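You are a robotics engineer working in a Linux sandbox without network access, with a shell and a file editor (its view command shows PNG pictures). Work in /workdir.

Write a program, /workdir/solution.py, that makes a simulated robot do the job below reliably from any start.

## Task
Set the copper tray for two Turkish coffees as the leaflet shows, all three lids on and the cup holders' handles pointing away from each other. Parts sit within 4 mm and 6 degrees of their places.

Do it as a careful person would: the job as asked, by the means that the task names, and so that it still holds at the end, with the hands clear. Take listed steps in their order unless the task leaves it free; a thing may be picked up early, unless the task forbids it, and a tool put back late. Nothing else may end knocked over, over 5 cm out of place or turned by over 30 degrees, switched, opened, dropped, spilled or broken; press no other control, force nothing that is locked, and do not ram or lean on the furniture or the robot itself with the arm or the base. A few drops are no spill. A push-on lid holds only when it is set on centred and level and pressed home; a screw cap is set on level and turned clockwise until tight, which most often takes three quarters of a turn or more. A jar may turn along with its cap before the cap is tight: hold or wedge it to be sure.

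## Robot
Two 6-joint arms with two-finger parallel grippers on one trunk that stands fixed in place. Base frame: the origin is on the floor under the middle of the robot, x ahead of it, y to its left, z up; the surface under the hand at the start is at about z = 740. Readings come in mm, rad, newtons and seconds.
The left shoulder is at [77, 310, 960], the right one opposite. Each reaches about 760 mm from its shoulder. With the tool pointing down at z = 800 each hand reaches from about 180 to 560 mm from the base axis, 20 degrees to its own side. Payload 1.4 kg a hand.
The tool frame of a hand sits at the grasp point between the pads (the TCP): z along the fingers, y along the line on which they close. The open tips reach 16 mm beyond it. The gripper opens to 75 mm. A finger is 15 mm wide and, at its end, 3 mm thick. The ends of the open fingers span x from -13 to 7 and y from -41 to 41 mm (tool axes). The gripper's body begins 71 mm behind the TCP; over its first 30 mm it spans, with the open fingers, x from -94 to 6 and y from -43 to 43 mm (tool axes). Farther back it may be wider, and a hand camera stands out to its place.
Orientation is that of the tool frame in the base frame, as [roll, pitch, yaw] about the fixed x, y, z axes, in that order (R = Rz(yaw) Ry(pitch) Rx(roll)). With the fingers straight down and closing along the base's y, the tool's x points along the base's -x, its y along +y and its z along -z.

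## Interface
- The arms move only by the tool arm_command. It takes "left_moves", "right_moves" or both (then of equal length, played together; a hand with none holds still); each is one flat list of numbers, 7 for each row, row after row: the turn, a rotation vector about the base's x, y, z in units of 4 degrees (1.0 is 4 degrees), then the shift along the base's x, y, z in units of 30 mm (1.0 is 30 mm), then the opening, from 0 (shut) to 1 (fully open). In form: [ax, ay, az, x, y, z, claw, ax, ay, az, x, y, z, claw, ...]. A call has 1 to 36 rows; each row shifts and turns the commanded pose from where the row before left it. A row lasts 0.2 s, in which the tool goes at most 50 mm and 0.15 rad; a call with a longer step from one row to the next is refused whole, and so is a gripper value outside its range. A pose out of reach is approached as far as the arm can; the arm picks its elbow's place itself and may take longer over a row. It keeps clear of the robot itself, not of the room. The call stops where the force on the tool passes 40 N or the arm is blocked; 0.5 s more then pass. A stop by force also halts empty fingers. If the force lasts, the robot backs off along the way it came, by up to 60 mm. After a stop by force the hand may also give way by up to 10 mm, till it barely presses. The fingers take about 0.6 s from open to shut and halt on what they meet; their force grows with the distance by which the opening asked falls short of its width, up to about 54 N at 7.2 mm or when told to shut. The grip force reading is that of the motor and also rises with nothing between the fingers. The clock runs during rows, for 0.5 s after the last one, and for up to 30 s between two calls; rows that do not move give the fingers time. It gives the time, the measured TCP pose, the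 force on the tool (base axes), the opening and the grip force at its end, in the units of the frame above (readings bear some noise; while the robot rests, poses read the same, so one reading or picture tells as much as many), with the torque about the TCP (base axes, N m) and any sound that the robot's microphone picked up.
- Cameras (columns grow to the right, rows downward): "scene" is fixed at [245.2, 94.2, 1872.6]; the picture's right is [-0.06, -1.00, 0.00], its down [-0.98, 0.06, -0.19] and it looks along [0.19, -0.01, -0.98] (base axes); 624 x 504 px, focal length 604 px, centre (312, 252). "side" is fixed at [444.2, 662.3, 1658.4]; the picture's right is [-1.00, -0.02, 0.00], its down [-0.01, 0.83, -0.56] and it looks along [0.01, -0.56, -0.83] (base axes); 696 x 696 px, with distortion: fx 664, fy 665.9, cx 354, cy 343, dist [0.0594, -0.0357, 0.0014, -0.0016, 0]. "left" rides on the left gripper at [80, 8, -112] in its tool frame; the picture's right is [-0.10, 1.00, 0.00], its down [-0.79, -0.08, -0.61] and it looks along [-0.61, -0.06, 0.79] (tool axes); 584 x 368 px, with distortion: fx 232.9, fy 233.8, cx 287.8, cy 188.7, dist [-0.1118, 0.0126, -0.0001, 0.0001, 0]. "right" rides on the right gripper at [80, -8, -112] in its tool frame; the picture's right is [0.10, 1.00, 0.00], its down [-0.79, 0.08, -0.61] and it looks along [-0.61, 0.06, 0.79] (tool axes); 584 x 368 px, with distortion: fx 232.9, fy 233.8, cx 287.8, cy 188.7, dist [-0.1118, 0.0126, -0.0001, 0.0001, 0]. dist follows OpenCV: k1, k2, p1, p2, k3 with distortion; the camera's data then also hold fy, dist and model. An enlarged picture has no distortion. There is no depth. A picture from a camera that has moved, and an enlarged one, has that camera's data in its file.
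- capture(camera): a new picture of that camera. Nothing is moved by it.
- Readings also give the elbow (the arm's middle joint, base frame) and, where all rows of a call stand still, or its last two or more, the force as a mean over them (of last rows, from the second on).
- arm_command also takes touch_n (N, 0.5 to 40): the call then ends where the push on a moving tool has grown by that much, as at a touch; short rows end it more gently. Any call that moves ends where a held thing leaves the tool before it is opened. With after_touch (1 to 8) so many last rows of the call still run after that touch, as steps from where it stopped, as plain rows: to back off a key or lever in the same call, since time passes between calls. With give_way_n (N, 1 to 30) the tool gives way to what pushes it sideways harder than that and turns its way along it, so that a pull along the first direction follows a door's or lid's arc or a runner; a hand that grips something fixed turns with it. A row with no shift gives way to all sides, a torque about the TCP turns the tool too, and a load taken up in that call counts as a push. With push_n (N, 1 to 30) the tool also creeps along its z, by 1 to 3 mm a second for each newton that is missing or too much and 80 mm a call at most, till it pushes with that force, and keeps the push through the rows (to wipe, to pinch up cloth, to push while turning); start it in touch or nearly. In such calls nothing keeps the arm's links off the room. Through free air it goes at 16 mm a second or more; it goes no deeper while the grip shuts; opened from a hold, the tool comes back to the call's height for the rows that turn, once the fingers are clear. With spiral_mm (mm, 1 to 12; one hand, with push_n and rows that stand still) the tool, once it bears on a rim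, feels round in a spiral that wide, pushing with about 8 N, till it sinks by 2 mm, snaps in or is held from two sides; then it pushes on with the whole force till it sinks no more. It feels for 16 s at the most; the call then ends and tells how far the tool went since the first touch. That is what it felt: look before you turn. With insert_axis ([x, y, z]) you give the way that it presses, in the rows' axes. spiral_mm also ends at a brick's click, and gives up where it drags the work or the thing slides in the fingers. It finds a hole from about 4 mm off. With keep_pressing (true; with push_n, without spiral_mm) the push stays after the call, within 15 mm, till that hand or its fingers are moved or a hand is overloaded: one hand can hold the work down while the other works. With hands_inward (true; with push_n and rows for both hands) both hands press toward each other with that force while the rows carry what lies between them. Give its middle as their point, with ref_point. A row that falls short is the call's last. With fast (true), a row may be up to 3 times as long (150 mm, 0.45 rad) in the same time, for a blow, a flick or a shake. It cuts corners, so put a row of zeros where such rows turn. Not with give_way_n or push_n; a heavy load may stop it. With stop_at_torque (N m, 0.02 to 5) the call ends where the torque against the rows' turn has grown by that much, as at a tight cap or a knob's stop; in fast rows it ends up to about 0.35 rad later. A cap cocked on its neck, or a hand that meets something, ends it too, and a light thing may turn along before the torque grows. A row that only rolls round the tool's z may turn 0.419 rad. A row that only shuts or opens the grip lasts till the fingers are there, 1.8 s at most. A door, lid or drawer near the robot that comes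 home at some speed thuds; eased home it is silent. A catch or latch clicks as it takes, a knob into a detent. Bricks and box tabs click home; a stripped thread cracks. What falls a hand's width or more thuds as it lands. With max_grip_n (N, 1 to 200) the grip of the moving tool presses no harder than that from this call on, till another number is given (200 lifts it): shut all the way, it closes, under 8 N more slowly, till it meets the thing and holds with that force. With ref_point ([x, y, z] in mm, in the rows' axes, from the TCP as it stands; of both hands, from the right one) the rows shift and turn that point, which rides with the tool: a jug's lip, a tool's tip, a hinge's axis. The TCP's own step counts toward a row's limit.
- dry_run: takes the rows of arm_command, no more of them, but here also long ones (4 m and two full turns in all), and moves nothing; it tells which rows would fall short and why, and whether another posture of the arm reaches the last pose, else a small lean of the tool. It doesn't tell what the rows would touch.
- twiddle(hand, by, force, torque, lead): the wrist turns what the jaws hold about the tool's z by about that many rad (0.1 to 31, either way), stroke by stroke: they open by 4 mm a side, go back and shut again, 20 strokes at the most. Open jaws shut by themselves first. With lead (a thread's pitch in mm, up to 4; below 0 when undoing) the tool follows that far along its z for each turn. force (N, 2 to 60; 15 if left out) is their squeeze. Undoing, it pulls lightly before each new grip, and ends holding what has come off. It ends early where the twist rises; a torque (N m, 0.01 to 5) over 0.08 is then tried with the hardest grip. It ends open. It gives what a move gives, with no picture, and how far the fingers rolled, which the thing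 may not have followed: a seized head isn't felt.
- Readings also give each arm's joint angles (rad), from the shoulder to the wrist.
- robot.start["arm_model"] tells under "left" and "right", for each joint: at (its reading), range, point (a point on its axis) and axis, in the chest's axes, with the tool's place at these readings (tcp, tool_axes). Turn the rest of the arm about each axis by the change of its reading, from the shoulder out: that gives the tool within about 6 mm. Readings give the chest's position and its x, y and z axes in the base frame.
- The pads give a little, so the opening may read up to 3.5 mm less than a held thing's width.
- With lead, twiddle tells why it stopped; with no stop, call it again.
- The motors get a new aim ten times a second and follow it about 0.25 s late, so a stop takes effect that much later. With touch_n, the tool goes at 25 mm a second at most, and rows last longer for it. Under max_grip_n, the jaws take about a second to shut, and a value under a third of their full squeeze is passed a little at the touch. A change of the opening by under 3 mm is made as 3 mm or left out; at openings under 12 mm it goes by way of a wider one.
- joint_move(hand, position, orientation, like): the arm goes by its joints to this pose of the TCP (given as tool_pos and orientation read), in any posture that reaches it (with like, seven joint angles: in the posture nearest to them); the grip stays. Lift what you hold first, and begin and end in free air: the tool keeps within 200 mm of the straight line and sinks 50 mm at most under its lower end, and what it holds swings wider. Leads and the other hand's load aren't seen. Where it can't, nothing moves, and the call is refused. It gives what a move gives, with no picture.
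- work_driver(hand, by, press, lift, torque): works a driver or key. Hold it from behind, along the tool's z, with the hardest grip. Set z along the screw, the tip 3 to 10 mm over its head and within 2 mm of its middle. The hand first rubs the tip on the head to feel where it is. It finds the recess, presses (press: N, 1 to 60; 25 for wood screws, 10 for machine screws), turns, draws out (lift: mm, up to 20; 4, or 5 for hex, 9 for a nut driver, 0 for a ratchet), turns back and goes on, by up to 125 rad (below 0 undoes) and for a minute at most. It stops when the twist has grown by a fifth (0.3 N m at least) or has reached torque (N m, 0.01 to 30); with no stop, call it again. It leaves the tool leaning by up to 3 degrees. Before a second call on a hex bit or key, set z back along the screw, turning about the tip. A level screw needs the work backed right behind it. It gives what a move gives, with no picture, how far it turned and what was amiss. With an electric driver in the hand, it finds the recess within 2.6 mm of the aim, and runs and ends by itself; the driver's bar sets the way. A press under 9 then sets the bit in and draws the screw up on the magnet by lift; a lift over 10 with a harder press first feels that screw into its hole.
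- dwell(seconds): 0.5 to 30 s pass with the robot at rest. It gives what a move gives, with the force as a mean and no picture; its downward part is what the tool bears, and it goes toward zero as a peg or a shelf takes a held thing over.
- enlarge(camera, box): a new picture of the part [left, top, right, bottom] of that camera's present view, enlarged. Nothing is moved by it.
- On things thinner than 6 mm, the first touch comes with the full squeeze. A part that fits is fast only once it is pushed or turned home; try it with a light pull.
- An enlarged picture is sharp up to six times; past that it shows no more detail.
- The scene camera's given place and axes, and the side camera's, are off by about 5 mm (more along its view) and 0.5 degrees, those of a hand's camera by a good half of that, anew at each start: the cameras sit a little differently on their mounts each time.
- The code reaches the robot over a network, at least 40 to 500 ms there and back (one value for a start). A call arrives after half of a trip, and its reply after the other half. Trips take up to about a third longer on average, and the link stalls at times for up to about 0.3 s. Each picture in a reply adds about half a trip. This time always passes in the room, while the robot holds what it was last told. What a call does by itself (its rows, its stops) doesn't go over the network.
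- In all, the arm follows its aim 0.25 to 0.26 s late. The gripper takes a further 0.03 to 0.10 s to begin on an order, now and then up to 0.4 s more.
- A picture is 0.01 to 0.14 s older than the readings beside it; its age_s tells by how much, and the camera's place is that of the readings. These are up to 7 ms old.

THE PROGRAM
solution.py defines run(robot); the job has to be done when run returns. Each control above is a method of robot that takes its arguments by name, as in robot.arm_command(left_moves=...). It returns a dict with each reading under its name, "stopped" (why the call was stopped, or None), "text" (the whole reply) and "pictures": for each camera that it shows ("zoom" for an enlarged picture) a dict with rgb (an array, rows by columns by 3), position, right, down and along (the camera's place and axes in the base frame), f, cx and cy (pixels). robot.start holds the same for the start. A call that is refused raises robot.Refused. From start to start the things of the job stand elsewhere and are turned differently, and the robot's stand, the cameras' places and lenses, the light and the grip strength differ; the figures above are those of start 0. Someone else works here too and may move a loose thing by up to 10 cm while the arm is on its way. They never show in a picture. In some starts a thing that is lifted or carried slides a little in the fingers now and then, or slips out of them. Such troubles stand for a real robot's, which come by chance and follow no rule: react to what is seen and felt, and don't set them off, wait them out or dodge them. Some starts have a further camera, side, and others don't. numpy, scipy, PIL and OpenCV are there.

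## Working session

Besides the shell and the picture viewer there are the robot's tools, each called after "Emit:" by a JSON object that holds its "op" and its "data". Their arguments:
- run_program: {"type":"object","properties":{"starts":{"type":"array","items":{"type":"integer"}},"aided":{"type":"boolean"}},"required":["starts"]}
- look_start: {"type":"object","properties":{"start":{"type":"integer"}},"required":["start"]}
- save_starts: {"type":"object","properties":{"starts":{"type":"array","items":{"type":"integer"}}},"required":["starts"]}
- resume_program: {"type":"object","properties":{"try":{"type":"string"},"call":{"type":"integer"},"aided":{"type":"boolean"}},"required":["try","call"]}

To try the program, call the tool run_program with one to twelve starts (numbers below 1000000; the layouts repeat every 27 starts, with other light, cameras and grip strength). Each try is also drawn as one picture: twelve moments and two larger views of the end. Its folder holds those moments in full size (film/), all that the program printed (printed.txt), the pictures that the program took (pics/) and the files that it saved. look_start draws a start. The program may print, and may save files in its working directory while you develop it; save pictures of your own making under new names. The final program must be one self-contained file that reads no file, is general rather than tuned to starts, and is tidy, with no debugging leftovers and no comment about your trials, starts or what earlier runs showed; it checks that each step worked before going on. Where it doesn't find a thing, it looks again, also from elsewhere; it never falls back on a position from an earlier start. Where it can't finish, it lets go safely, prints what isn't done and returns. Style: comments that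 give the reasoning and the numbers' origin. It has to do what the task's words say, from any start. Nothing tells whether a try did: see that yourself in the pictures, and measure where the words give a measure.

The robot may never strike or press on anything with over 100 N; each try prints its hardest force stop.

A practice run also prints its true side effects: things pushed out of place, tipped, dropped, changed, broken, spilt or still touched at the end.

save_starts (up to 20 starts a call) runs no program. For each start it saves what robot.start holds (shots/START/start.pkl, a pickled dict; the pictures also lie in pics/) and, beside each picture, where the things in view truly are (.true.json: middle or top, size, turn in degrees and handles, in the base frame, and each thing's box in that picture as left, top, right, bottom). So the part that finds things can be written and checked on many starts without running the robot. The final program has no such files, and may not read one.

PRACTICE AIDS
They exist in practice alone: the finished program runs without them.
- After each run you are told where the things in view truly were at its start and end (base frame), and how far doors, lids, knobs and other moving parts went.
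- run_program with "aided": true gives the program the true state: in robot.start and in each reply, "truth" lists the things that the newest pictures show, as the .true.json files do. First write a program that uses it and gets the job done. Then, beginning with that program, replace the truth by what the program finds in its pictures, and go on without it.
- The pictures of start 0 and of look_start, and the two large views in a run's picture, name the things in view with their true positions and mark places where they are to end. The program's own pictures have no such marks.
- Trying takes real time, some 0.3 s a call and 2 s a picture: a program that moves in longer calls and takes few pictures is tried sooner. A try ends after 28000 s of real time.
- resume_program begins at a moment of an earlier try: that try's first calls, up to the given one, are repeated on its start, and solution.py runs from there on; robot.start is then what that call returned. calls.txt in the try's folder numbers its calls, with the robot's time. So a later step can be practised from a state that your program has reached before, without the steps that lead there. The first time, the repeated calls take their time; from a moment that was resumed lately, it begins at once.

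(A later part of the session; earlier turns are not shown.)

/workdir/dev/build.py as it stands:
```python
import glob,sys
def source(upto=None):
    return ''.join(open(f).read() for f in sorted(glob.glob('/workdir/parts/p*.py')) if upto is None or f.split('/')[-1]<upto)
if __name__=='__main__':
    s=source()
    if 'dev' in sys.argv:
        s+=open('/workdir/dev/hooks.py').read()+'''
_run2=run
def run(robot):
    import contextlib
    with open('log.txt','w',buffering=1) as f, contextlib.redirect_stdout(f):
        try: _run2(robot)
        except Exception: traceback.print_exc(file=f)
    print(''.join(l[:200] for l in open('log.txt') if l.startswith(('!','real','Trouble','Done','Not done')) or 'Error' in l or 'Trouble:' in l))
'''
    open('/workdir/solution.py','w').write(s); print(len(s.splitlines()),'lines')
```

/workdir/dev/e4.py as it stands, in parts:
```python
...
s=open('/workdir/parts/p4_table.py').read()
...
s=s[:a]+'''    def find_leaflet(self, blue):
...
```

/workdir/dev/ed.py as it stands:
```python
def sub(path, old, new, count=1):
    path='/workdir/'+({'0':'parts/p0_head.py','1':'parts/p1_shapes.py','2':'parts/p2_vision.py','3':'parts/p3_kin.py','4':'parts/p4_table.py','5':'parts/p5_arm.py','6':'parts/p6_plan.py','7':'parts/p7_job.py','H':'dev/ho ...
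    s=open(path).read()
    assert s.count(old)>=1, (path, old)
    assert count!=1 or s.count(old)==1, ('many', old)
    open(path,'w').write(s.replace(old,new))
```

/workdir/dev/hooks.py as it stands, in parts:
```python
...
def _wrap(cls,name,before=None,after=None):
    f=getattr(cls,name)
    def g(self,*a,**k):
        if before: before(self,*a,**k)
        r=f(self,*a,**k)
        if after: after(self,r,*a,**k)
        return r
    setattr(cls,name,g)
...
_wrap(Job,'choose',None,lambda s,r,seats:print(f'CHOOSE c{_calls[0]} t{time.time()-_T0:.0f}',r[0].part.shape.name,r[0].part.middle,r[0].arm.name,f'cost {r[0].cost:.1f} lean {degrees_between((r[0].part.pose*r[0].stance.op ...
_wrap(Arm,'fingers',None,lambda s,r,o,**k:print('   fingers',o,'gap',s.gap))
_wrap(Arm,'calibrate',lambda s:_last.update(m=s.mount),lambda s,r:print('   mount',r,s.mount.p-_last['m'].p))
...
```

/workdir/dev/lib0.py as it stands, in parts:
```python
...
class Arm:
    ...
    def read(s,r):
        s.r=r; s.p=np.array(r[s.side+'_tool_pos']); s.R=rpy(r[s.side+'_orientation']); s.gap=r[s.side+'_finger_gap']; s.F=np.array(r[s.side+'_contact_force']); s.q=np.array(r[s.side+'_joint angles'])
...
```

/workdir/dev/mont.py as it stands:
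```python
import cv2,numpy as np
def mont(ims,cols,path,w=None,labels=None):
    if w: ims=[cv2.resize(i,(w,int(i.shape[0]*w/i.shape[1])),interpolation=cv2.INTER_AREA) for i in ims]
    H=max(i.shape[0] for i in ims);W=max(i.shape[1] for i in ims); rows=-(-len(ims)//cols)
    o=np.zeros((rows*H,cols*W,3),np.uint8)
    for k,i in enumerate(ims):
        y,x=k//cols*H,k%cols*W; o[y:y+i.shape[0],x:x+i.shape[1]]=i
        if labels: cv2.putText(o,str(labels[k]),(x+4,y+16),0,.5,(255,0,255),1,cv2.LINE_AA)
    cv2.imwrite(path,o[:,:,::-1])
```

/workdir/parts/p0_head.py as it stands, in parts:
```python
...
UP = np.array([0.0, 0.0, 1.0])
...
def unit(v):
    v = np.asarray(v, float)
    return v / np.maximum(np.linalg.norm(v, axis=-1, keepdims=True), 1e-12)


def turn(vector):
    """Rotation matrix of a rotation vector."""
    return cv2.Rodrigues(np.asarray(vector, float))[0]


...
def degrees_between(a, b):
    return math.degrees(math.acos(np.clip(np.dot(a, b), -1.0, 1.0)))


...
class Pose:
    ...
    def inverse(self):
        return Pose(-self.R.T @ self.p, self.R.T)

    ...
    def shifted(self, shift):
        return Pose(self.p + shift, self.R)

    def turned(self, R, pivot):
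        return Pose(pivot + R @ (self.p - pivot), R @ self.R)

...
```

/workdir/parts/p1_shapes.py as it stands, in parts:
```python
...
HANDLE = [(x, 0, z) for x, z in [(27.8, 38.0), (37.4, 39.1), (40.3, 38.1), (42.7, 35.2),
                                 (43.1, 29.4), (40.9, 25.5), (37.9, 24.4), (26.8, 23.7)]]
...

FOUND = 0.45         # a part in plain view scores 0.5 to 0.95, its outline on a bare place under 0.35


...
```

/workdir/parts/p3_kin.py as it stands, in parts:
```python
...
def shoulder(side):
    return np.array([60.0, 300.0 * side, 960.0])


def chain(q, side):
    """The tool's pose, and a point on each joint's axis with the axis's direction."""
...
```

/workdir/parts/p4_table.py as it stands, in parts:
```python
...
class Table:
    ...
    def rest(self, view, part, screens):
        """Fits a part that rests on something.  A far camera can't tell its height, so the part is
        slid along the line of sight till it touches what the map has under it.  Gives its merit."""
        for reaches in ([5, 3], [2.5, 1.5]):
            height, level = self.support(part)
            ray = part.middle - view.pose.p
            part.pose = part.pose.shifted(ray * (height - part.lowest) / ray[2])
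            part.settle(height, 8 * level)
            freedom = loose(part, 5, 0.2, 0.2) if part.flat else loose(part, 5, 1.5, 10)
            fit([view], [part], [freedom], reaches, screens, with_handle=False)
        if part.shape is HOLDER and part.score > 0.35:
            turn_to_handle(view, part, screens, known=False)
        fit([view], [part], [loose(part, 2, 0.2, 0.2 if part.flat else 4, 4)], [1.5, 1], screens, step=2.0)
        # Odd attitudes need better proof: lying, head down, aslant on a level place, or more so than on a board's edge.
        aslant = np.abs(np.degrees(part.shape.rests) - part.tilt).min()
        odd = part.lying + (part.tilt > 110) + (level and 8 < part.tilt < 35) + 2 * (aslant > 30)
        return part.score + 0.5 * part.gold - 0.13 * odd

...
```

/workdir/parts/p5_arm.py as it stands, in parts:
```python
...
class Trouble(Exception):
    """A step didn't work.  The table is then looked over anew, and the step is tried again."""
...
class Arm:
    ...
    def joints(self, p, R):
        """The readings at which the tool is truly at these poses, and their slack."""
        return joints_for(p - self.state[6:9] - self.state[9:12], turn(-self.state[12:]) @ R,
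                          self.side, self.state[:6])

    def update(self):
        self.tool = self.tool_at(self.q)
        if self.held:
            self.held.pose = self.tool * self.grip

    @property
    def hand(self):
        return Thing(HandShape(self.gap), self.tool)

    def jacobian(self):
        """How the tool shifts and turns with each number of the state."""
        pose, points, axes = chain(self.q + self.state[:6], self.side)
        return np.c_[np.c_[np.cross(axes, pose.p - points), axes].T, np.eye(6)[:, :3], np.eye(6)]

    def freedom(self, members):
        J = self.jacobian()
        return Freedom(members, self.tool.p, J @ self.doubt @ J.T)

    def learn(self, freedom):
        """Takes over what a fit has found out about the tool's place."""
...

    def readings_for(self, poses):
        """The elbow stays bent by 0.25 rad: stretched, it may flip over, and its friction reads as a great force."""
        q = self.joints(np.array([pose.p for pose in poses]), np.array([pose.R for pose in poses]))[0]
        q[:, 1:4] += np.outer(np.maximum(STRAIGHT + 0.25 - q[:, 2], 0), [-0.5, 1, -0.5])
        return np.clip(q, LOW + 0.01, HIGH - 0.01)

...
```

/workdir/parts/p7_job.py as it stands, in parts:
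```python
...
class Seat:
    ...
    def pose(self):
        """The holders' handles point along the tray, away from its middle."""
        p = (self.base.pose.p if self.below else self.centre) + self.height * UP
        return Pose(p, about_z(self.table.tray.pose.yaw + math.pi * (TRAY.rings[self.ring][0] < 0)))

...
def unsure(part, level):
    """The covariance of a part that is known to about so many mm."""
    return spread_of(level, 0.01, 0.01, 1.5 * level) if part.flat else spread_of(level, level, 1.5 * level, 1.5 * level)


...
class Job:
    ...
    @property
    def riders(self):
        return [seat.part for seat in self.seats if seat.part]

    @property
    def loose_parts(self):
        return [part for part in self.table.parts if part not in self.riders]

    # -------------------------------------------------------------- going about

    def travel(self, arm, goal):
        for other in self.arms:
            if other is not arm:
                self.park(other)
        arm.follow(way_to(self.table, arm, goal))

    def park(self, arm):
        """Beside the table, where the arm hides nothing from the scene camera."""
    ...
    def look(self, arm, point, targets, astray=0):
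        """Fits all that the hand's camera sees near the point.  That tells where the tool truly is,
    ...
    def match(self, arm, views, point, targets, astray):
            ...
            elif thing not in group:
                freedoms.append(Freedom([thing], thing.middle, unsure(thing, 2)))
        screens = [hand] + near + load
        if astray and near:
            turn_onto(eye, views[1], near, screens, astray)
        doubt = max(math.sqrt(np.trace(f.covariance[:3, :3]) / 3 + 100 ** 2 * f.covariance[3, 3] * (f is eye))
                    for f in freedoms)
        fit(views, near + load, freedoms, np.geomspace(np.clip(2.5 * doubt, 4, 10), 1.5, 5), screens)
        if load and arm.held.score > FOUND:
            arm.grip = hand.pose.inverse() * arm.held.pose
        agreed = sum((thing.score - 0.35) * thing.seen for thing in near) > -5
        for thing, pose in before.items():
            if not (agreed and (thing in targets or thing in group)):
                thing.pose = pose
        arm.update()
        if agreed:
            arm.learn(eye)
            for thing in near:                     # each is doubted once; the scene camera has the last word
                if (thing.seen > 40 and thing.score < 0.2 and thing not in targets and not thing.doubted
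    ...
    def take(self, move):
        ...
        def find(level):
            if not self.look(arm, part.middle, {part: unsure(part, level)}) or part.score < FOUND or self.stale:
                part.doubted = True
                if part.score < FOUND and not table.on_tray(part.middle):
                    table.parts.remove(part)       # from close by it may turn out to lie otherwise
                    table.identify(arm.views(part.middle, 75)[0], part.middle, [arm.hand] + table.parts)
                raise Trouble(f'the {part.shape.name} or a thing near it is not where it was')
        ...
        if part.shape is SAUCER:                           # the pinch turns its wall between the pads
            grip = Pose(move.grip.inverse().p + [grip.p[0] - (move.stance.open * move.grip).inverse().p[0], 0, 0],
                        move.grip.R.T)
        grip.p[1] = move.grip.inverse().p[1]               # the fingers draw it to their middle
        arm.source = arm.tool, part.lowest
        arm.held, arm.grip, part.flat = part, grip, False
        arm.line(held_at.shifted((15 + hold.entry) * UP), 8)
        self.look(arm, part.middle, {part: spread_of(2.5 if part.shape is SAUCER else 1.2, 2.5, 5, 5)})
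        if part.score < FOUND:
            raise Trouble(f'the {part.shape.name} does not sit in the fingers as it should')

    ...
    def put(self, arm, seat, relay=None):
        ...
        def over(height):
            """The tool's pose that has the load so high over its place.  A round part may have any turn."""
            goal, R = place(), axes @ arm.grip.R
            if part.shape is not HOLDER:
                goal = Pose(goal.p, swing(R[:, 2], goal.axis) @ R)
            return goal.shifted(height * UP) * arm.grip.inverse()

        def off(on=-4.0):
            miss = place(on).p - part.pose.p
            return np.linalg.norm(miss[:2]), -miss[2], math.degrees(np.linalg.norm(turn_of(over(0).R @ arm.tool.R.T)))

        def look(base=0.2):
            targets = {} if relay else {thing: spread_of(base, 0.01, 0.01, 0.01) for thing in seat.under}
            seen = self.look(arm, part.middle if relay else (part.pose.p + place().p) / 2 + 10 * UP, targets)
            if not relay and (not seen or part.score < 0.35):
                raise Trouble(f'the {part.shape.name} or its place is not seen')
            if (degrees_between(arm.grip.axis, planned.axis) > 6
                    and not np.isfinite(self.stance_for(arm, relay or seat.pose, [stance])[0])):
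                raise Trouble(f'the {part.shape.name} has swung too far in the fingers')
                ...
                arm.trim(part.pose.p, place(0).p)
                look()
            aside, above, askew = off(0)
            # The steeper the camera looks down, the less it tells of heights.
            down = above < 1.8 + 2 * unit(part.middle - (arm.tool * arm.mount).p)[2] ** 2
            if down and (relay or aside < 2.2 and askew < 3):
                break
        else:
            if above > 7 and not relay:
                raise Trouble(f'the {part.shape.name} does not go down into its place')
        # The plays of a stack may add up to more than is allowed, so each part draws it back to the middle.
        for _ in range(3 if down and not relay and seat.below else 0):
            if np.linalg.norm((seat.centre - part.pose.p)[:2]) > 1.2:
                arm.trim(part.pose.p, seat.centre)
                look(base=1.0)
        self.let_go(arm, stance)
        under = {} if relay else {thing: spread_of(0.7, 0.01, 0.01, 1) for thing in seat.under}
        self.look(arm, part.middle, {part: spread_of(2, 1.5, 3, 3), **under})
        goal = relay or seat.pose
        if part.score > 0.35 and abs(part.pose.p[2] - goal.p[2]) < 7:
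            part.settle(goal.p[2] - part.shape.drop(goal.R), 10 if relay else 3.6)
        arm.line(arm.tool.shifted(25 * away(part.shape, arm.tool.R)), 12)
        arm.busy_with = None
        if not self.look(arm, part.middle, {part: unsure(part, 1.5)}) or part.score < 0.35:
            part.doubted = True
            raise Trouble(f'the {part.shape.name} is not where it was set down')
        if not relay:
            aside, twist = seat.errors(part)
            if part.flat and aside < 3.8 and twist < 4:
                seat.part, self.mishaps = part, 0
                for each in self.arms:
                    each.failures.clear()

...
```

```bash
cd /workdir/dev; python - <<'E'
from ed import sub
sub(1,"""FOUND = 0.45         # a part in plain view scores 0.5 to 0.95, its outline on a bare place under 0.35
""","""# A part in plain view scores 0.5 to 0.95, in the sun's glare 0.4; its outline on a bare place stays under 0.35.
FOUND, FAINT = 0.45, 0.35
""")
sub(4,"part.score > 0.35:","part.score > FAINT:")
sub(7,"(thing.score - 0.35) * thing.seen","(thing.score - FAINT) * thing.seen")
sub(7,"(not seen or part.score < 0.35)","(not seen or part.score < FAINT)")
sub(7,"if part.score > 0.35 and abs","if part.score > FAINT and abs")
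sub(7,"or part.score < 0.35:\n            part.doubted","or part.score < FAINT:\n            part.doubted")
sub(7,"if load and arm.held.score > FOUND:","if load and arm.held.score > self.enough:")
sub(7,"""    # -------------------------------------------------------------- going about
""","""    @property
    def enough(self):
        \"\"\"The score at which a hand's picture shows a part.  After a mishap the map is fresh, so less will do.\"\"\"
        return FAINT + 0.02 if self.mishaps else FOUND

    # -------------------------------------------------------------- going about
""")
sub(7,"""            if not self.look(arm, part.middle, {part: unsure(part, level)}) or part.score < FOUND or self.stale:
                part.doubted = True
                if part.score < FOUND and not""","""            if not self.look(arm, part.middle, {part: unsure(part, level)}) or part.score < self.enough or self.stale:
                part.doubted = True
                if part.score < self.enough and not""")
sub(7,"""        if part.score < FOUND:
            raise Trouble(f'the {part.shape.name} does not sit""","""        if part.score < self.enough:
            raise Trouble(f'the {part.shape.name} does not sit""")
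sub(7,"""            return goal.shifted(height * UP) * arm.grip.inverse()
""","""            return arm.within_reach(goal.shifted(height * UP) * arm.grip.inverse(), goal.p + height * UP)
""")
sub(7,"""            if above > 7 and not relay:""","""            if max(above, aside) > 7 and not relay:""")
sub(5,"""    def readings_for(self, poses):
""","""    def within_reach(self, pose, pivot):
        \"\"\"The pose, leaned about the pivot by up to 4 degrees if it is too far off.  That saves the arm 16 mm.\"\"\"
        across = unit(np.cross(pose.p - shoulder(self.side), UP))
        poses = [pose.turned(turn(angle * across), pivot) for angle in np.radians(np.arange(0, 4.1, 0.5))]
        slack = self.joints(np.array([pose.p for pose in poses]), np.array([pose.R for pose in poses]))[1]
        return poses[np.argmax(np.minimum(slack, 0))]

    def readings_for(self, poses):
""")
E
python - <<'E'
from core import *
class A(Arm):
    def __init__(s): s.side=-1; s.state=np.zeros(15)
a=A()
p=chain(np.array([0.59,1.25,0.42,1.0,1.57,0.04]),-1)[0]
print(a.joints(p.p,p.R)); r=a.within_reach(p,p.p-30*UP); print(a.joints(r.p,r.R), degrees_between(r.axis,p.axis))
p=chain(np.array([0.59,1.25,0.3,1.0,1.57,0.04]),-1)[0]; q=a.readings_for([p,p.shifted([10,0,0])]); print(q, [chain(x,-1)[0].p-p.p for x in q])
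E
```

```text
(array([0.59, 1.25, 0.42, 1.  , 1.57, 0.04]), np.float64(-0.12017100786017448))
(array([0.59, 1.18, 0.57, 0.91, 1.57, 0.04]), np.float64(0.026231302344548457)) 0.999999782312271
[[0.59 1.15 0.49 0.9  1.57 0.04]
 [0.58 1.16 0.49 0.9  1.56 0.03]] [array([-3.29, -2.2 , -0.02]), array([ 0.2 , -6.43, -1.93])]
```

```bash
cd /workdir/dev; python - <<'E'
s=open('hooks.py').read()
s=s.replace("_wrap(Arm,'fingers'","_wrap(Job,'take',None,lambda s,r,m:m.arm.held or print('! REPLAN',m.part.shape.name))\n_wrap(Arm,'fingers'",1)
open('hooks.py','w').write(s)
E
python build.py dev; cd ..; rm -rf runs/0[0-3]*/dump runs/0[0-3]*/dbg; df -h /workdir | tail -1
```

```text
2250 lines
/dev/vda        252G  5.5G   76G   7% /
```

Emit:
{"op": "run_program", "data": {"starts": [207,208,98,99,100,101,102], "aided": true}}

```text
start 207: the program ran to its end; ended at 1253 s after 935 calls; force stops 0; side effects: none; picture: runs/046_start207/film.png
truly, at the start (base frame, mm): copper coffee tray middle [479.0, 62.0, 747.0], turned -164.0 degrees; metal saucer middle [457.0, 310.0, 756.0], turned -90.0 degrees; cup holder middle [354.0, 430.0, 761.0], turned -93.0 degrees; porcelain cup middle [559.0, 309.0, 770.0], turned 82.0 degrees; small cup lid middle [566.0, 391.0, 770.0], turned 114.0 degrees; small water glass middle [653.0, 376.0, 784.0], turned -1.0 degrees; metal saucer middle [430.0, -153.0, 756.0], turned -86.0 degrees; cup holder middle [433.0, -299.0, 769.0], turned -23.0 degrees; porcelain cup middle [550.0, -170.0, 770.0], turned -90.0 degrees; small cup lid middle [567.0, -317.0, 770.0], turned -42.0 degrees; small water glass middle [686.0, -293.0, 784.0], turned 87.0 degrees; footed sweet bowl middle [642.0, 265.0, 770.0], turned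 19.0 degrees; large sweet lid middle [640.0, -192.0, 776.0], turned -78.0 degrees; cup board middle [545.0, 355.0, 744.0], turned -90.0 degrees; sweets board middle [545.0, -225.0, 744.0], turned -90.0 degrees
truly, at the end (base frame, mm): copper coffee tray middle [479.0, 61.0, 747.0], turned -164.0 degrees; metal saucer middle [384.0, 73.0, 752.0], turned -150.0 degrees; cup holder middle [562.0, 125.0, 769.0], turned 19.0 degrees; porcelain cup middle [554.0, 122.0, 784.0], turned 56.0 degrees; small cup lid middle [555.0, 122.0, 823.0], turned 11.0 degrees; small water glass middle [418.0, -17.0, 780.0], turned -110.0 degrees; metal saucer middle [553.0, 122.0, 752.0], turned -57.0 degrees; cup holder middle [375.0, 70.0, 769.0], turned -161.0 degrees; porcelain cup middle [384.0, 73.0, 784.0], turned 111.0 degrees; small cup lid middle [385.0, 74.0, 823.0], turned -151.0 degrees; small water glass middle [575.0, 29.0, 780.0], turned 112.0 degrees; footed sweet bowl middle [490.0, 27.0, 766.0], turned -58.0 degrees; large sweet lid middle [489.0, 28.0, 810.0], turned -128.0 degrees
! REPLAN bowl
Trouble: the bowl lid or a thing near it is not where it was
! REPLAN glass
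Done: the tray is set.
real time 1738.83975815773

start 208: the program ran to its end; ended at 2729 s after 2056 calls; force stops 0; side effects: none; picture: runs/046_start208/film.png
truly, at the start (base frame, mm): copper coffee tray middle [477.0, 77.0, 747.0], turned -8.0 degrees; metal saucer middle [404.0, 313.0, 756.0], turned 13.0 degrees; cup holder middle [393.0, 524.0, 761.0], turned -154.0 degrees; porcelain cup middle [508.0, 284.0, 770.0], turned 32.0 degrees; small cup lid middle [549.0, 433.0, 770.0], turned -1.0 degrees; small water glass middle [679.0, 412.0, 784.0], turned 92.0 degrees; metal saucer middle [452.0, -159.0, 756.0], turned 159.0 degrees; cup holder middle [399.0, -286.0, 769.0], turned -172.0 degrees; porcelain cup middle [564.0, -149.0, 770.0], turned -68.0 degrees; small cup lid middle [562.0, -346.0, 768.0], turned -5.0 degrees; small water glass middle [680.0, -323.0, 784.0], turned -179.0 degrees; footed sweet bowl middle [634.0, 273.0, 770.0], turned 163.0 degrees; large sweet lid middle [643.0, -175.0, 776.0], turned -90.0 degrees; cup board middle [545.0, 355.0, 744.0], turned -90.0 degrees
truly, at the end (base frame, mm): copper coffee tray middle [477.0, 77.0, 747.0], turned -8.0 degrees; metal saucer middle [558.0, 25.0, 752.0], turned -17.0 degrees; cup holder middle [375.0, 53.0, 769.0], turned 171.0 degrees; porcelain cup middle [558.0, 27.0, 784.0], turned -68.0 degrees; small cup lid middle [384.0, 52.0, 823.0], turned -47.0 degrees; small water glass middle [568.0, 123.0, 780.0], turned 3.0 degrees; metal saucer middle [384.0, 53.0, 752.0], turned 178.0 degrees; cup holder middle [568.0, 24.0, 769.0], turned -12.0 degrees; porcelain cup middle [384.0, 52.0, 784.0], turned 106.0 degrees; small cup lid middle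 [558.0, 27.0, 823.0], turned 101.0 degrees; small water glass middle [403.0, 146.0, 780.0], turned -160.0 degrees; footed sweet bowl middle [484.0, 112.0, 766.0], turned 156.0 degrees; large sweet lid middle [484.0, 112.0, 810.0], turned -52.0 degrees
! REPLAN glass
Trouble: the saucer or a thing near it is not where it was
! REPLAN saucer
! REPLAN saucer
! REPLAN saucer
! REPLAN saucer
Trouble: the cup or a thing near it is not where it was
Trouble: no cup is found
! REPLAN glass
Trouble: the glass or a thing near it is not where it was
Trouble: the cup or a thing near it is not where it was
Trouble: the fingers closed to 51 mm on the cup
Trouble: no cup is found
Trouble: the cup or a thing near it is not where it was
Trouble: the fingers closed to 0 mm on the cup
Trouble: the fingers closed to 0 mm on the cup
Trouble: the fingers closed to 40 mm on the cup
Done: the tray is set.
real time 4116.189615726471

start 98: the program ran to its end; ended at 2613 s after 2081 calls; force stops 0; side effects: none; picture: runs/046_start98/film.png
truly, at the start (base frame, mm): copper coffee tray middle [505.0, -35.0, 747.0], turned -90.0 degrees; metal saucer middle [414.0, 195.0, 756.0], turned -62.0 degrees; cup holder middle [416.0, 402.0, 761.0], turned 92.0 degrees; porcelain cup middle [558.0, 216.0, 770.0], turned 172.0 degrees; small cup lid middle [569.0, 348.0, 770.0], turned -15.0 degrees; small water glass middle [645.0, 351.0, 784.0], turned -111.0 degrees; metal saucer middle [411.0, -263.0, 756.0], turned -73.0 degrees; cup holder middle [380.0, -410.0, 763.0], turned 132.0 degrees; porcelain cup middle [550.0, -270.0, 770.0], turned -90.0 degrees; small cup lid middle [515.0, -448.0, 768.0], turned 96.0 degrees; small water glass middle [666.0,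 -385.0, 784.0], turned -37.0 degrees; footed sweet bowl middle [643.0, 205.0, 770.0], turned -90.0 degrees; large sweet lid middle [643.0, -275.0, 776.0], turned -90.0 degrees; cup board middle [545.0, 255.0, 744.0], turned -90.0 degrees; sweets board middle [545.0, -325.0, 744.0], turned -90.0 degrees; teal t-shirt middle [666.0, 511.0, 771.0], its own corners (two of the hem, then the upper outer ends) [[700.0, 483.0, 742.0], [642.0, 494.0, 741.0], [580.0, 479.0, 741.0], [714.0, 548.0, 741.0]], the middle of its top edge [609.0, 526.0, 762.0], 20% lying open
truly, at the end (base frame, mm): copper coffee tray middle [506.0, -35.0, 747.0], turned -90.0 degrees; metal saucer middle [469.0, 54.0, 752.0], turned -39.0 degrees; cup holder middle [468.0, 63.0, 769.0], turned 90.0 degrees; porcelain cup middle [467.0, 54.0, 784.0], turned 149.0 degrees; small cup lid middle [468.0, 55.0, 823.0], turned -55.0 degrees; small water glass middle [565.0, 47.0, 780.0], turned -154.0 degrees; metal saucer middle [468.0, -122.0, 752.0], turned -89.0 degrees; cup holder middle [468.0, -132.0, 769.0], turned -91.0 degrees; porcelain cup middle [468.0, -123.0, 784.0], turned 171.0 degrees; small cup lid middle [468.0, -122.0, 823.0], turned 72.0 degrees; small water glass middle [564.0, -116.0, 780.0], turned -72.0 degrees; footed sweet bowl middle [542.0, -34.0, 766.0], turned -111.0 degrees; large sweet lid middle [542.0, -34.0, 810.0], turned -100.0 degrees
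Trouble: the bowl lid or a thing near it is not where it was
Trouble: the right arm was stopped: stopped in row 10 (right hand): the held thing left the tool; the commanded pose is now the measured one
! REPLAN cup lid
Done: the tray is set.
real time 4152.580544471741

start 99: the program ran to its end; ended at 1133 s after 682 calls; force stops 0; side effects: none; picture: runs/046_start99/film.png
truly, at the start (base frame, mm): copper coffee tray middle [479.0, 62.0, 747.0], turned -164.0 degrees; metal saucer middle [457.0, 310.0, 756.0], turned -90.0 degrees; cup holder middle [354.0, 430.0, 761.0], turned -93.0 degrees; porcelain cup middle [559.0, 309.0, 770.0], turned 82.0 degrees; small cup lid middle [566.0, 391.0, 770.0], turned 114.0 degrees; small water glass middle [653.0, 376.0, 784.0], turned -1.0 degrees; metal saucer middle [430.0, -153.0, 756.0], turned -86.0 degrees; cup holder middle [433.0, -299.0, 769.0], turned -23.0 degrees; porcelain cup middle [550.0, -170.0, 770.0], turned -90.0 degrees; small cup lid middle [567.0, -317.0, 770.0], turned -42.0 degrees; small water glass middle [686.0, -293.0, 784.0], turned 87.0 degrees; footed sweet bowl middle [642.0, 265.0, 770.0], turned 19.0 degrees; large sweet lid middle [640.0, -192.0, 776.0], turned -78.0 degrees; sweets board middle [545.0, -225.0, 744.0], turned -90.0 degrees; cup board middle [545.0, 355.0, 744.0], turned -90.0 degrees
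truly, at the end (base frame, mm): copper coffee tray middle [479.0, 62.0, 747.0], turned -164.0 degrees; metal saucer middle [385.0, 72.0, 752.0], turned -150.0 degrees; cup holder middle [562.0, 125.0, 769.0], turned 16.0 degrees; porcelain cup middle [552.0, 123.0, 784.0], turned 53.0 degrees; small cup lid middle [553.0, 123.0, 823.0], turned 130.0 degrees; small water glass middle [575.0, 29.0, 780.0], turned -55.0 degrees; metal saucer middle [554.0, 122.0, 752.0], turned -51.0 degrees; cup holder middle [376.0, 70.0, 769.0], turned -163.0 degrees; porcelain cup middle [385.0, 74.0, 784.0], turned -59.0 degrees; small cup lid middle [385.0, 74.0, 823.0], turned 29.0 degrees; small water glass middle [417.0, -16.0, 780.0], turned 48.0 degrees; footed sweet bowl middle [490.0, 27.0, 766.0], turned -74.0 degrees; large sweet lid middle [489.0, 27.0, 810.0], turned -82.0 degrees
Done: the tray is set.
real time 1496.2227628231049

start 100: the program ran to its end; ended at 913 s after 695 calls; force stops 0; side effects: none; picture: runs/046_start100/film.png
truly, at the start (base frame, mm): copper coffee tray middle [477.0, 77.0, 747.0], turned -8.0 degrees; metal saucer middle [404.0, 313.0, 756.0], turned 13.0 degrees; cup holder middle [393.0, 524.0, 761.0], turned -154.0 degrees; porcelain cup middle [508.0, 284.0, 770.0], turned 32.0 degrees; small cup lid middle [549.0, 433.0, 770.0], turned -1.0 degrees; small water glass middle [679.0, 412.0, 784.0], turned 92.0 degrees; metal saucer middle [452.0, -159.0, 756.0], turned 159.0 degrees; cup holder middle [399.0, -286.0, 769.0], turned -172.0 degrees; porcelain cup middle [564.0, -149.0, 770.0], turned -68.0 degrees; small cup lid middle [562.0, -346.0, 768.0], turned -5.0 degrees; small water glass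 middle [680.0, -323.0, 784.0], turned -179.0 degrees; footed sweet bowl middle [634.0, 273.0, 770.0], turned 163.0 degrees; large sweet lid middle [643.0, -175.0, 776.0], turned -90.0 degrees; cup board middle [545.0, 355.0, 744.0], turned -90.0 degrees; sweets board middle [545.0, -225.0, 744.0], turned -90.0 degrees
truly, at the end (base frame, mm): copper coffee tray middle [477.0, 77.0, 747.0], turned -8.0 degrees; metal saucer middle [560.0, 27.0, 752.0], turned -21.0 degrees; cup holder middle [376.0, 54.0, 769.0], turned 172.0 degrees; porcelain cup middle [386.0, 52.0, 784.0], turned -118.0 degrees; small cup lid middle [386.0, 52.0, 823.0], turned -50.0 degrees; small water glass middle [568.0, 121.0, 780.0], turned 113.0 degrees; metal saucer middle [385.0, 53.0, 752.0], turned -171.0 degrees; cup holder middle [569.0, 27.0, 769.0], turned -9.0 degrees; porcelain cup middle [559.0, 28.0, 784.0], turned 22.0 degrees; small cup lid middle [559.0, 29.0, 823.0], turned 75.0 degrees; small water glass middle [404.0, 147.0, 780.0], turned 166.0 degrees; footed sweet bowl middle [483.0, 114.0, 766.0], turned 153.0 degrees; large sweet lid middle [483.0, 113.0, 810.0], turned -45.0 degrees
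Trouble: the cup lid or a thing near it is not where it was
Done: the tray is set.
real time 1275.9211087226868

start 101: the program ran to its end; ended at 1172 s after 793 calls; force stops 0; side effects: none; picture: runs/046_start101/film.png
truly, at the start (base frame, mm): copper coffee tray middle [526.0, 67.0, 747.0], turned -89.0 degrees; metal saucer middle [457.0, 310.0, 756.0], turned -90.0 degrees; cup holder middle [415.0, 533.0, 761.0], turned -172.0 degrees; porcelain cup middle [550.0, 300.0, 770.0], turned -90.0 degrees; small cup lid middle [570.0, 441.0, 770.0], turned -180.0 degrees; small water glass middle [669.0, 394.0, 784.0], turned -104.0 degrees; metal saucer middle [397.0, -154.0, 755.0], turned -4.0 degrees; cup holder middle [378.0, -303.0, 763.0], turned 125.0 degrees; porcelain cup middle [544.0, -200.0, 770.0], turned 91.0 degrees; small cup lid middle [587.0, -349.0, 767.0], turned 169.0 degrees; small water glass middle [733.0, -375.0, 760.0], turned -137.0 degrees; footed sweet bowl middle [643.0, 305.0, 770.0], turned -90.0 degrees; large sweet lid middle [626.0, -181.0, 776.0], turned 61.0 degrees; sweets board middle [545.0, -225.0, 744.0], turned -90.0 degrees; cup board middle [545.0, 355.0, 744.0], turned -90.0 degrees
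truly, at the end (base frame, mm): copper coffee tray middle [526.0, 67.0, 747.0], turned -89.0 degrees; metal saucer middle [489.0, -22.0, 752.0], turned -108.0 degrees; cup holder middle [487.0, 165.0, 769.0], turned 90.0 degrees; porcelain cup middle [487.0, 155.0, 784.0], turned 51.0 degrees; small cup lid middle [487.0, 154.0, 823.0], turned -68.0 degrees; small water glass middle [583.0, 150.0, 780.0], turned 168.0 degrees; metal saucer middle [488.0, 156.0, 752.0], turned -67.0 degrees; cup holder middle [489.0, -31.0, 769.0], turned -90.0 degrees; porcelain cup middle [490.0, -20.0, 784.0], turned 117.0 degrees; small cup lid middle [490.0, -20.0, 823.0], turned -13.0 degrees; small water glass middle [585.0, -15.0, 780.0], turned 147.0 degrees; footed sweet bowl middle [561.0, 68.0, 766.0], turned -119.0 degrees; large sweet lid middle [560.0, 68.0, 810.0], turned 107.0 degrees
Done: the tray is set.
real time 1589.5774545669556

start 102: the program ran to its end; ended at 1067 s after 698 calls; force stops 0; side effects: none; picture: runs/046_start102/film.png
truly, at the start (base frame, mm): copper coffee tray middle [517.0, 16.0, 747.0], turned -90.0 degrees; metal saucer middle [457.0, 260.0, 756.0], turned -90.0 degrees; cup holder middle [440.0, 414.0, 769.0], turned 175.0 degrees; porcelain cup middle [550.0, 250.0, 770.0], turned -90.0 degrees; small cup lid middle [557.0, 391.0, 770.0], turned -60.0 degrees; small water glass middle [680.0, 345.0, 784.0], turned 156.0 degrees; metal saucer middle [398.0, -198.0, 756.0], turned -92.0 degrees; cup holder middle [412.0, -383.0, 769.0], turned -29.0 degrees; porcelain cup middle [499.0, -212.0, 770.0], turned 124.0 degrees; small cup lid middle [550.0, -330.0, 770.0], turned -90.0 degrees; small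 water glass middle [621.0, -348.0, 784.0], turned 64.0 degrees; footed sweet bowl middle [647.0, 224.0, 770.0], turned 164.0 degrees; large sweet lid middle [643.0, -225.0, 776.0], turned -90.0 degrees; cup board middle [545.0, 305.0, 744.0], turned -90.0 degrees; sweets board middle [545.0, -275.0, 744.0], turned -90.0 degrees; teal t-shirt middle [666.0, 561.0, 771.0], its own corners (two of the hem, then the upper outer ends) [[700.0, 533.0, 742.0], [642.0, 544.0, 741.0], [580.0, 529.0, 741.0], [714.0, 598.0, 741.0]], the middle of its top edge [609.0, 576.0, 762.0], 20% lying open
truly, at the end (base frame, mm): copper coffee tray middle [517.0, 16.0, 747.0], turned -90.0 degrees; metal saucer middle [480.0, -73.0, 752.0], turned -124.0 degrees; cup holder middle [480.0, 113.0, 769.0], turned 90.0 degrees; porcelain cup middle [479.0, 103.0, 784.0], turned -103.0 degrees; small cup lid middle [480.0, 103.0, 823.0], turned 123.0 degrees; small water glass middle [575.0, 98.0, 780.0], turned 111.0 degrees; metal saucer middle [479.0, 104.0, 752.0], turned -152.0 degrees; cup holder middle [479.0, -82.0, 769.0], turned -91.0 degrees; porcelain cup middle [480.0, -72.0, 784.0], turned 49.0 degrees; small cup lid middle [480.0, -72.0, 823.0], turned -20.0 degrees; small water glass middle [576.0, -65.0, 780.0], turned 13.0 degrees; footed sweet bowl middle [552.0, 16.0, 766.0], turned 74.0 degrees; large sweet lid middle [551.0, 16.0, 810.0], turned -80.0 degrees
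Trouble: the glass or a thing near it is not where it was
Done: the tray is set.
real time 1459.1923892498016
```

```bash
cd /workdir; cat > dev/ov.sh <<'E'
#!/bin/bash
grep -E "^(CHOOSE|PUT|Trouble|!|UNSEAT|SURVEY|SEEK|HANDLE)" /workdir/runs/$1/log.txt | sed 's/^SURVEY \(c[0-9]*\) .*\(MISSING.*\)/SURVEY \1 \2/; s/ t[0-9]* / /; s/array//g; s/Trouble: the//; s/or a thing near it is not where it was/NWIW/; s/  */ /g' | awk -v p="$2" '$0~p{f=1} f' | head -${3:-80} | cut -c1-${4:-130}
E
chmod +x dev/ov.sh; dev/ov.sh 046_start208 'CHOOSE.*saucer' 100; echo; dev/ov.sh 046_start98 'left the tool' 60
```

```text
CHOOSE c229 saucer [394.9 316.6 754. ] left cost 4.8 lean 48 saucer+ None
PUT c281 saucer ok [ 2. -0.2 0. ] tilt 0.0 score 0.71 yaw 0.0
CHOOSE c281 saucer [ 443.2 -153.5 759.9] right cost 5.3 lean 55 saucer- None
 saucer NWIW
SURVEY c312 MISSING []
CHOOSE c312 saucer [ 443.2 -153.5 759.8] right cost 5.1 lean 55 saucer- None
! REPLAN saucer
CHOOSE c315 saucer [ 442.4 -155.3 752.3] right cost 5.6 lean 59 saucer- None
! REPLAN saucer
CHOOSE c319 saucer [ 442.8 -154.1 755. ] right cost 5.5 lean 53 saucer- None
! REPLAN saucer
CHOOSE c323 saucer [ 442.3 -155.4 752.1] right cost 5.6 lean 59 saucer- None
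! REPLAN saucer
CHOOSE c326 saucer [ 443.2 -154.1 755. ] right cost 5.5 lean 53 saucer- None
PUT c388 saucer ok [-0.6 1.4 0. ] tilt 0.0 score 0.72 yaw 0.0
CHOOSE c400 holder [392.4 531.2 761.5] left cost 0.0 lean 0 saucer- None
PUT c437 holder ok [ 0.9 -0.8 0. ] tilt 0.0 score 0.77 yaw 0.1
CHOOSE c437 holder [ 399. -281.2 765.7] right cost 9.0 lean 1 saucer+ (([ 340., -140., 740.]), ([0., 0., 1.]))
PUT c469 holder relay [-0.5 -1.2 -0. ] tilt 0.0 score 0.71 yaw 0.3
CHOOSE c469 holder [ 339.5 -141.2 761.5] left cost 1.0 lean 30 saucer+ None
PUT c511 holder ok [-1.2 0.1 0. ] tilt 0.0 score 0.78 yaw -0.8
CHOOSE c525 cup [499.1 286.7 770.9] left cost 1.5 lean 0 saucer- None
SEEK cup False 0.01->0.10 [ 9.7 -22.5 0. ] [ 0. 0. -0.]
 cup NWIW
SURVEY c553 MISSING []
CHOOSE c553 cup [549. 33. 784.4] left cost 3.7 lean 31 saucer+ None
SEEK cup False 0.24->0.73 [-1.1 1.7 -4.1] [-6.8 -7. 0.4]
PUT c593 cup REJECT [-1.1 1.4 -7.5] tilt 10.3 score 0.75 yaw 0.0
UNSEAT holder saucer+ 0.66/141 aside 3.7 twist 3.7 tilt 0.0
SURVEY c668 MISSING ['cup']
CHOOSE c668 holder [548.7 31.5 769.2] right cost 1.2 lean 31 saucer+ None
PUT c699 holder ok [ 1.2 -0.1 -0. ] tilt 0.0 score 0.74 yaw -1.1
CHOOSE c713 cup [ 554.8 -144.2 770.9] right cost 1.6 lean 7 saucer- None
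PUT c744 cup ok [-0.5 -0.3 -0. ] tilt 0.0 score 0.72 yaw 0.0
Trouble: no cup is found
UNSEAT glass glass+ 0.65/137 aside 3.4 twist 0.0 tilt 0.0
SURVEY c765 MISSING []
CHOOSE c765 glass [562.4 125.6 780.1] left cost 0.6 lean 25 glass+ None
! REPLAN glass
CHOOSE c768 glass [559.3 125.8 779.3] left cost 0.7 lean 21 glass+ None
 glass NWIW
SURVEY c795 MISSING []
CHOOSE c795 glass [562.3 125.6 780.1] left cost 1.0 lean 24 glass+ None
SEEK glass True 0.51->0.73 [-3.7 -8.5 -0.1] [-7.4 3.3 -0.3]
PUT c863 glass ok [ 1.6 0.4 -0. ] tilt 0.0 score 0.55 yaw 0.0
CHOOSE c877 cup [550.7 31.9 784.4] right cost 3.5 lean 31 saucer+ None
 cup NWIW
SURVEY c904 MISSING []
CHOOSE c904 cup [552.8 34. 778.7] left cost 4.0 lean 25 saucer+ None
SEEK cup False 0.11->0.71 [-3.8 6.2 -4.5] [-6.5 -2.5 -0.2]
PUT c953 cup REJECT [-1.3 1.4 -7.1] tilt 10.2 score 0.71 yaw 0.0
CHOOSE c953 cup [545.4 36.4 776.9] left cost 4.1 lean 40 saucer+ None
SEEK cup False 0.14->0.71 [-3.6 3.3 -4.1] [-8. -4. -0.]
PUT c1008 cup REJECT [ 1.2 -0.8 -7.7] tilt 11.2 score 0.73 yaw 0.0
CHOOSE c1008 cup [546.3 35.8 776.3] left cost 4.0 lean 41 saucer+ None
SEEK cup False 0.14->0.69 [-0.7 2.2 -3.7] [-8.6 -6.2 -0.1]
PUT c1057 cup REJECT [ 2.3 -0.7 -6.9] tilt 11.2 score 0.72 yaw 0.0
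CHOOSE c1057 cup [547.3 34.2 777. ] left cost 4.0 lean 41 saucer+ None
SEEK cup False 0.20->0.71 [-1.8 6.1 -6.3] [-0.5 -0.6 0. ]
PUT c1116 cup REJECT [ -1.2 4.5 -11.7] tilt 2.5 score 0.74 yaw 0.0
CHOOSE c1116 cup [549.4 33.9 772.6] left cost 3.7 lean 32 saucer+ None
SEEK cup False 0.17->0.68 [-2.2 5.1 -7.4] [-1.3 -0.2 -0. ]
PUT c1157 cup REJECT [ -1.8 3.7 -11.1] tilt 3.1 score 0.69 yaw 0.0
CHOOSE c1157 cup [547.2 35.1 773.3] left cost 3.7 lean 33 saucer+ None
PUT c1192 cup REJECT [-1.3 2.4 -7.9] tilt 7.6 score 0.73 yaw 0.0
CHOOSE c1192 cup [545.6 33.4 776.3] left cost 4.0 lean 38 saucer+ None
PUT c1236 cup REJECT [ 2.4 0.4 -8.9] tilt 11.0 score 0.69 yaw 0.0
CHOOSE c1236 cup [549.4 33.1 775.1] left cost 3.9 lean 40 saucer+ None
SEEK cup False 0.12->0.49 [-2.3 10.2 -6.2] [ 0.2 -0.8 0. ]
PUT c1288 cup REJECT [ -1.5 5.3 -10.4] tilt 2.5 score 0.71 yaw 0.0
CHOOSE c1288 cup [549.1 36.2 774. ] left cost 3.7 lean 33 saucer+ None
 fingers closed to 51 mm on the cup
UNSEAT holder saucer+ 0.81/144 aside 1.2 twist 8.9 tilt 0.0
SURVEY c1379 MISSING ['cup']
CHOOSE c1379 holder [548.3 28.8 769.2] right cost 1.0 lean 29 saucer+ None
PUT c1412 holder ok [0.7 0.4 0. ] tilt 0.0 score 0.73 yaw -0.9
Trouble: no cup is found
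SURVEY c1444 MISSING []
CHOOSE c1444 cup [550.1 30.2 784.4] right cost 3.5 lean 30 saucer+ None
SEEK cup False 0.13->0.27 [-30.5 -20. 4.1] [ 8.1 -1.9 -0.3]
SEEK cup False 0.23->0.36 [-8.4 15.5 4.2] [4.4 5.5 0.8]
PUT c1494 cup REJECT [-39.3 -4. 8.6] tilt 14.2 score 0.36 yaw 0.0
CHOOSE c1494 cup [513.7 22.1 792.3] right cost 2.7 lean 22 saucer+ None
 cup NWIW
SURVEY c1621 MISSING []
CHOOSE c1621 cup [416.1 124.5 769. ] left cost 4.6 lean 36 saucer+ None
 fingers closed to 0 mm on the cup
SURVEY c1750 MISSING []
CHOOSE c1750 cup [416.1 123. 768.6] left cost 8.9 lean 35 saucer+ None
 fingers closed to 0 mm on the cup
SURVEY c1847 MISSING []
CHOOSE c1847 cup [409.6 123.8 767.4] left cost 10.1 lean 30 saucer+ None
 fingers closed to 40 mm on the cup
SURVEY c1880 MISSING []
CHOOSE c1880 cup [570.8 296.2 770.9] left cost 2.9 lean 30 saucer+ None
PUT c1927 cup ok [-0.6 0.8 0. ] tilt 0.0 score 0.82 yaw 0.0
CHOOSE c1941 cup lid [539.9 435.7 770.7] left cost 0.2 lean 8 saucer- None
PUT c1986 cup lid ok [0.5 0.5 0. ] tilt 0.0 score 0.84 yaw 0.0
CHOOSE c1986 cup lid [ 552.8 -338.5 772.3] right cost 0.9 lean 10 saucer+ None
CHOOSE c1995 cup lid [ 552.8 -338.5 772.3] right cost 0.9 lean 17 saucer+ None

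 right arm was stopped: stopped in row 10 (right hand): the held thing left the tool; the commanded pose is now the measured one
SURVEY c640 MISSING []
CHOOSE c640 cup lid [ 573.7 -297.4 770.7] right cost 0.1 lean 7 saucer+ None
PUT c688 cup lid REJECT [ 0.6 -4.6 0. ] tilt 0.0 score 0.80 yaw 0.0
CHOOSE c688 cup lid [ 467.2 -125.1 823.6] right cost 0.0 lean 0 saucer+ None
SEEK cup lid False 0.40->0.64 [ 5. -18.1 -1.6] [-6.9 3.3 -0.7]
PUT c752 cup lid REJECT [ 5.3 -14.7 1.6] tilt 5.6 score 0.57 yaw 0.0
CHOOSE c752 cup lid [ 470.2 -127.8 825.1] right cost 0.0 lean 2 saucer+ None
SEEK cup lid True 0.64->0.85 [-2.5 8.1 4.7] [10.2 3.2 -0. ]
PUT c834 cup lid REJECT [ 1.2 -0.6 5.7] tilt 5.3 score 0.49 yaw 0.0
CHOOSE c834 cup lid [ 469.7 -115.2 829.2] right cost 0.2 lean 10 saucer+ None
PUT c913 cup lid REJECT [0.7 1.4 8.4] tilt 12.1 score 0.78 yaw 0.0
CHOOSE c913 cup lid [ 465.3 -118.8 831.5] right cost 0.1 lean 5 saucer+ None
PUT c978 cup lid REJECT [ 1.4 -4. 0. ] tilt 0.0 score 0.39 yaw 0.0
CHOOSE c978 cup lid [ 463. -117.2 823.6] right cost 0.0 lean 0 saucer+ None
SEEK cup lid False 0.40->0.51 [ 6.7 -4.4 0. ] [0. 0. 0.]
PUT c1057 cup lid REJECT [ 2. -0.6 6.1] tilt 6.2 score 0.54 yaw 0.0
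CHOOSE c1057 cup lid [ 466.1 -116.5 829.6] right cost 0.0 lean 6 saucer+ None
PUT c1125 cup lid REJECT [ 2.4 -0.9 5. ] tilt 7.5 score 0.49 yaw 0.0
CHOOSE c1125 cup lid [ 466.7 -117.6 828.4] right cost 0.0 lean 7 saucer+ None
PUT c1186 cup lid REJECT [ 2.2 -0.3 5.6] tilt 7.5 score 0.52 yaw 0.0
CHOOSE c1186 cup lid [ 467.2 -117.2 829. ] right cost 0.0 lean 7 saucer+ None
PUT c1261 cup lid REJECT [-4. -1.2 0. ] tilt 0.0 score 0.77 yaw 0.0
CHOOSE c1261 cup lid [ 467.4 -123.5 823.6] right cost 0.0 lean 0 saucer+ None
PUT c1350 cup lid REJECT [-0.5 -0.6 5.2] tilt 6.3 score 0.50 yaw 0.0
CHOOSE c1350 cup lid [ 469.8 -116.6 828.7] right cost 0.2 lean 9 saucer+ None
SEEK cup lid False 0.36->0.58 [ 11.9 -11. -0. ] [-0. 0. 0.]
PUT c1416 cup lid REJECT [ 9.7 -9.2 -0. ] tilt 0.0 score 0.58 yaw 0.0
CHOOSE c1416 cup lid [ 472. -126.1 823.6] right cost 0.0 lean 0 saucer+ None
SEEK cup lid True 0.60->0.77 [-1.7 9. 2.9] [11.1 1.7 -0.1]
PUT c1507 cup lid REJECT [2.2 0.9 6.7] tilt 6.7 score 0.50 yaw 0.0
CHOOSE c1507 cup lid [ 461.6 -117.4 830.2] right cost 0.0 lean 7 saucer+ None
PUT c1568 cup lid REJECT [ 6.4 -0.6 5.3] tilt 5.2 score 0.51 yaw 0.0
CHOOSE c1568 cup lid [ 465. -122.1 828.8] right cost 0.0 lean 5 saucer+ None
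PUT c1640 cup lid REJECT [3.9 0.4 0. ] tilt 0.0 score 0.49 yaw 0.0
CHOOSE c1640 cup lid [ 468.9 -120. 823.6] right cost 0.0 lean 0 saucer+ None
PUT c1700 cup lid ok [ 1.5 -1.5 -0. ] tilt 0.0 score 0.51 yaw 0.0
UNSEAT cup lid saucer+ 0.54/121 aside 2.5 twist 0.0 tilt 7.4
UNSEAT cup saucer+ 0.65/60 aside 4.3 twist 0.0 tilt 0.0
UNSEAT holder saucer+ 0.66/87 aside 3.4 twist 7.1 tilt 0.0
CHOOSE c1712 cup lid [ 468.1 -124.9 823.6] right cost 0.0 lean 7 None (([ 340., -380., 740.]), ([0., 0., 1.]))
! REPLAN cup lid
CHOOSE c1715 cup lid [ 471.3 -122.5 824.2] right cost 0.3 lean 10 None (([ 340., -380., 740.]), ([0., 0., 1.]))
PUT c1746 cup lid relay [-0.8 -0.7 -0. ] tilt 0.0 score 0.70 yaw 0.0
CHOOSE c1746 cup [ 466.7 -126.1 784.4] right cost 0.5 lean 7 None (([ 340., -220., 740.]), ([0., 0., 1.]))
PUT c1776 cup relay [ 1.3 -0.3 -0. ] tilt 0.0 score 0.77 yaw 0.0
CHOOSE c1776 holder [ 471.2 -122.8 769.2] right cost 0.0 lean 0 saucer+ None
PUT c1823 holder ok [-0.3 0.6 0. ] tilt 0.0 score 0.70 yaw -1.3
CHOOSE c1836 cup [ 341.3 -220.3 762.9] right cost 1.5 lean 0 saucer+ None
SEEK cup True 0.35->0.82 [ -0.8 0.8 -10.2] [ 0.2 0.4 -0. ]
PUT c1874 cup ok [ 0.4 -1.4 -0. ] tilt 0.0 score 0.75 yaw 0.0
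CHOOSE c1887 cup lid [ 339.2 -380.7 762.7] right cost 0.0 lean 0 saucer+ None
PUT c1923 cup lid ok [-2.1 1.9 0. ] tilt 0.0 score 0.76 yaw 0.0
UNSEAT cup lid saucer+ 0.89/137 aside 3.4 twist 0.0 tilt 0.9
UNSEAT cup saucer+ 0.63/61 aside 3.9 twist 0.0 tilt 0.0
CHOOSE c1936 cup lid [ 468.1 -123.1 823.6] right cost 0.1 lean 7 None (([ 340., -380., 740.]), ([0., 0., 1.]))
PUT c1969 cup lid relay [ 0.1 -0.3 -0. ] tilt 0.0 score 0.72 yaw 0.0
CHOOSE c1969 cup [ 465.6 -126.6 784.4] right cost 2.0 lean 7 saucer+ None
PUT c2021 cup ok [-0.5 -0.6 0. ] tilt 0.0 score 0.65 yaw 0.0
CHOOSE c2034 cup lid [ 340.1 -380.3 762.7] right cost 0.0 lean 0 saucer+ None
```

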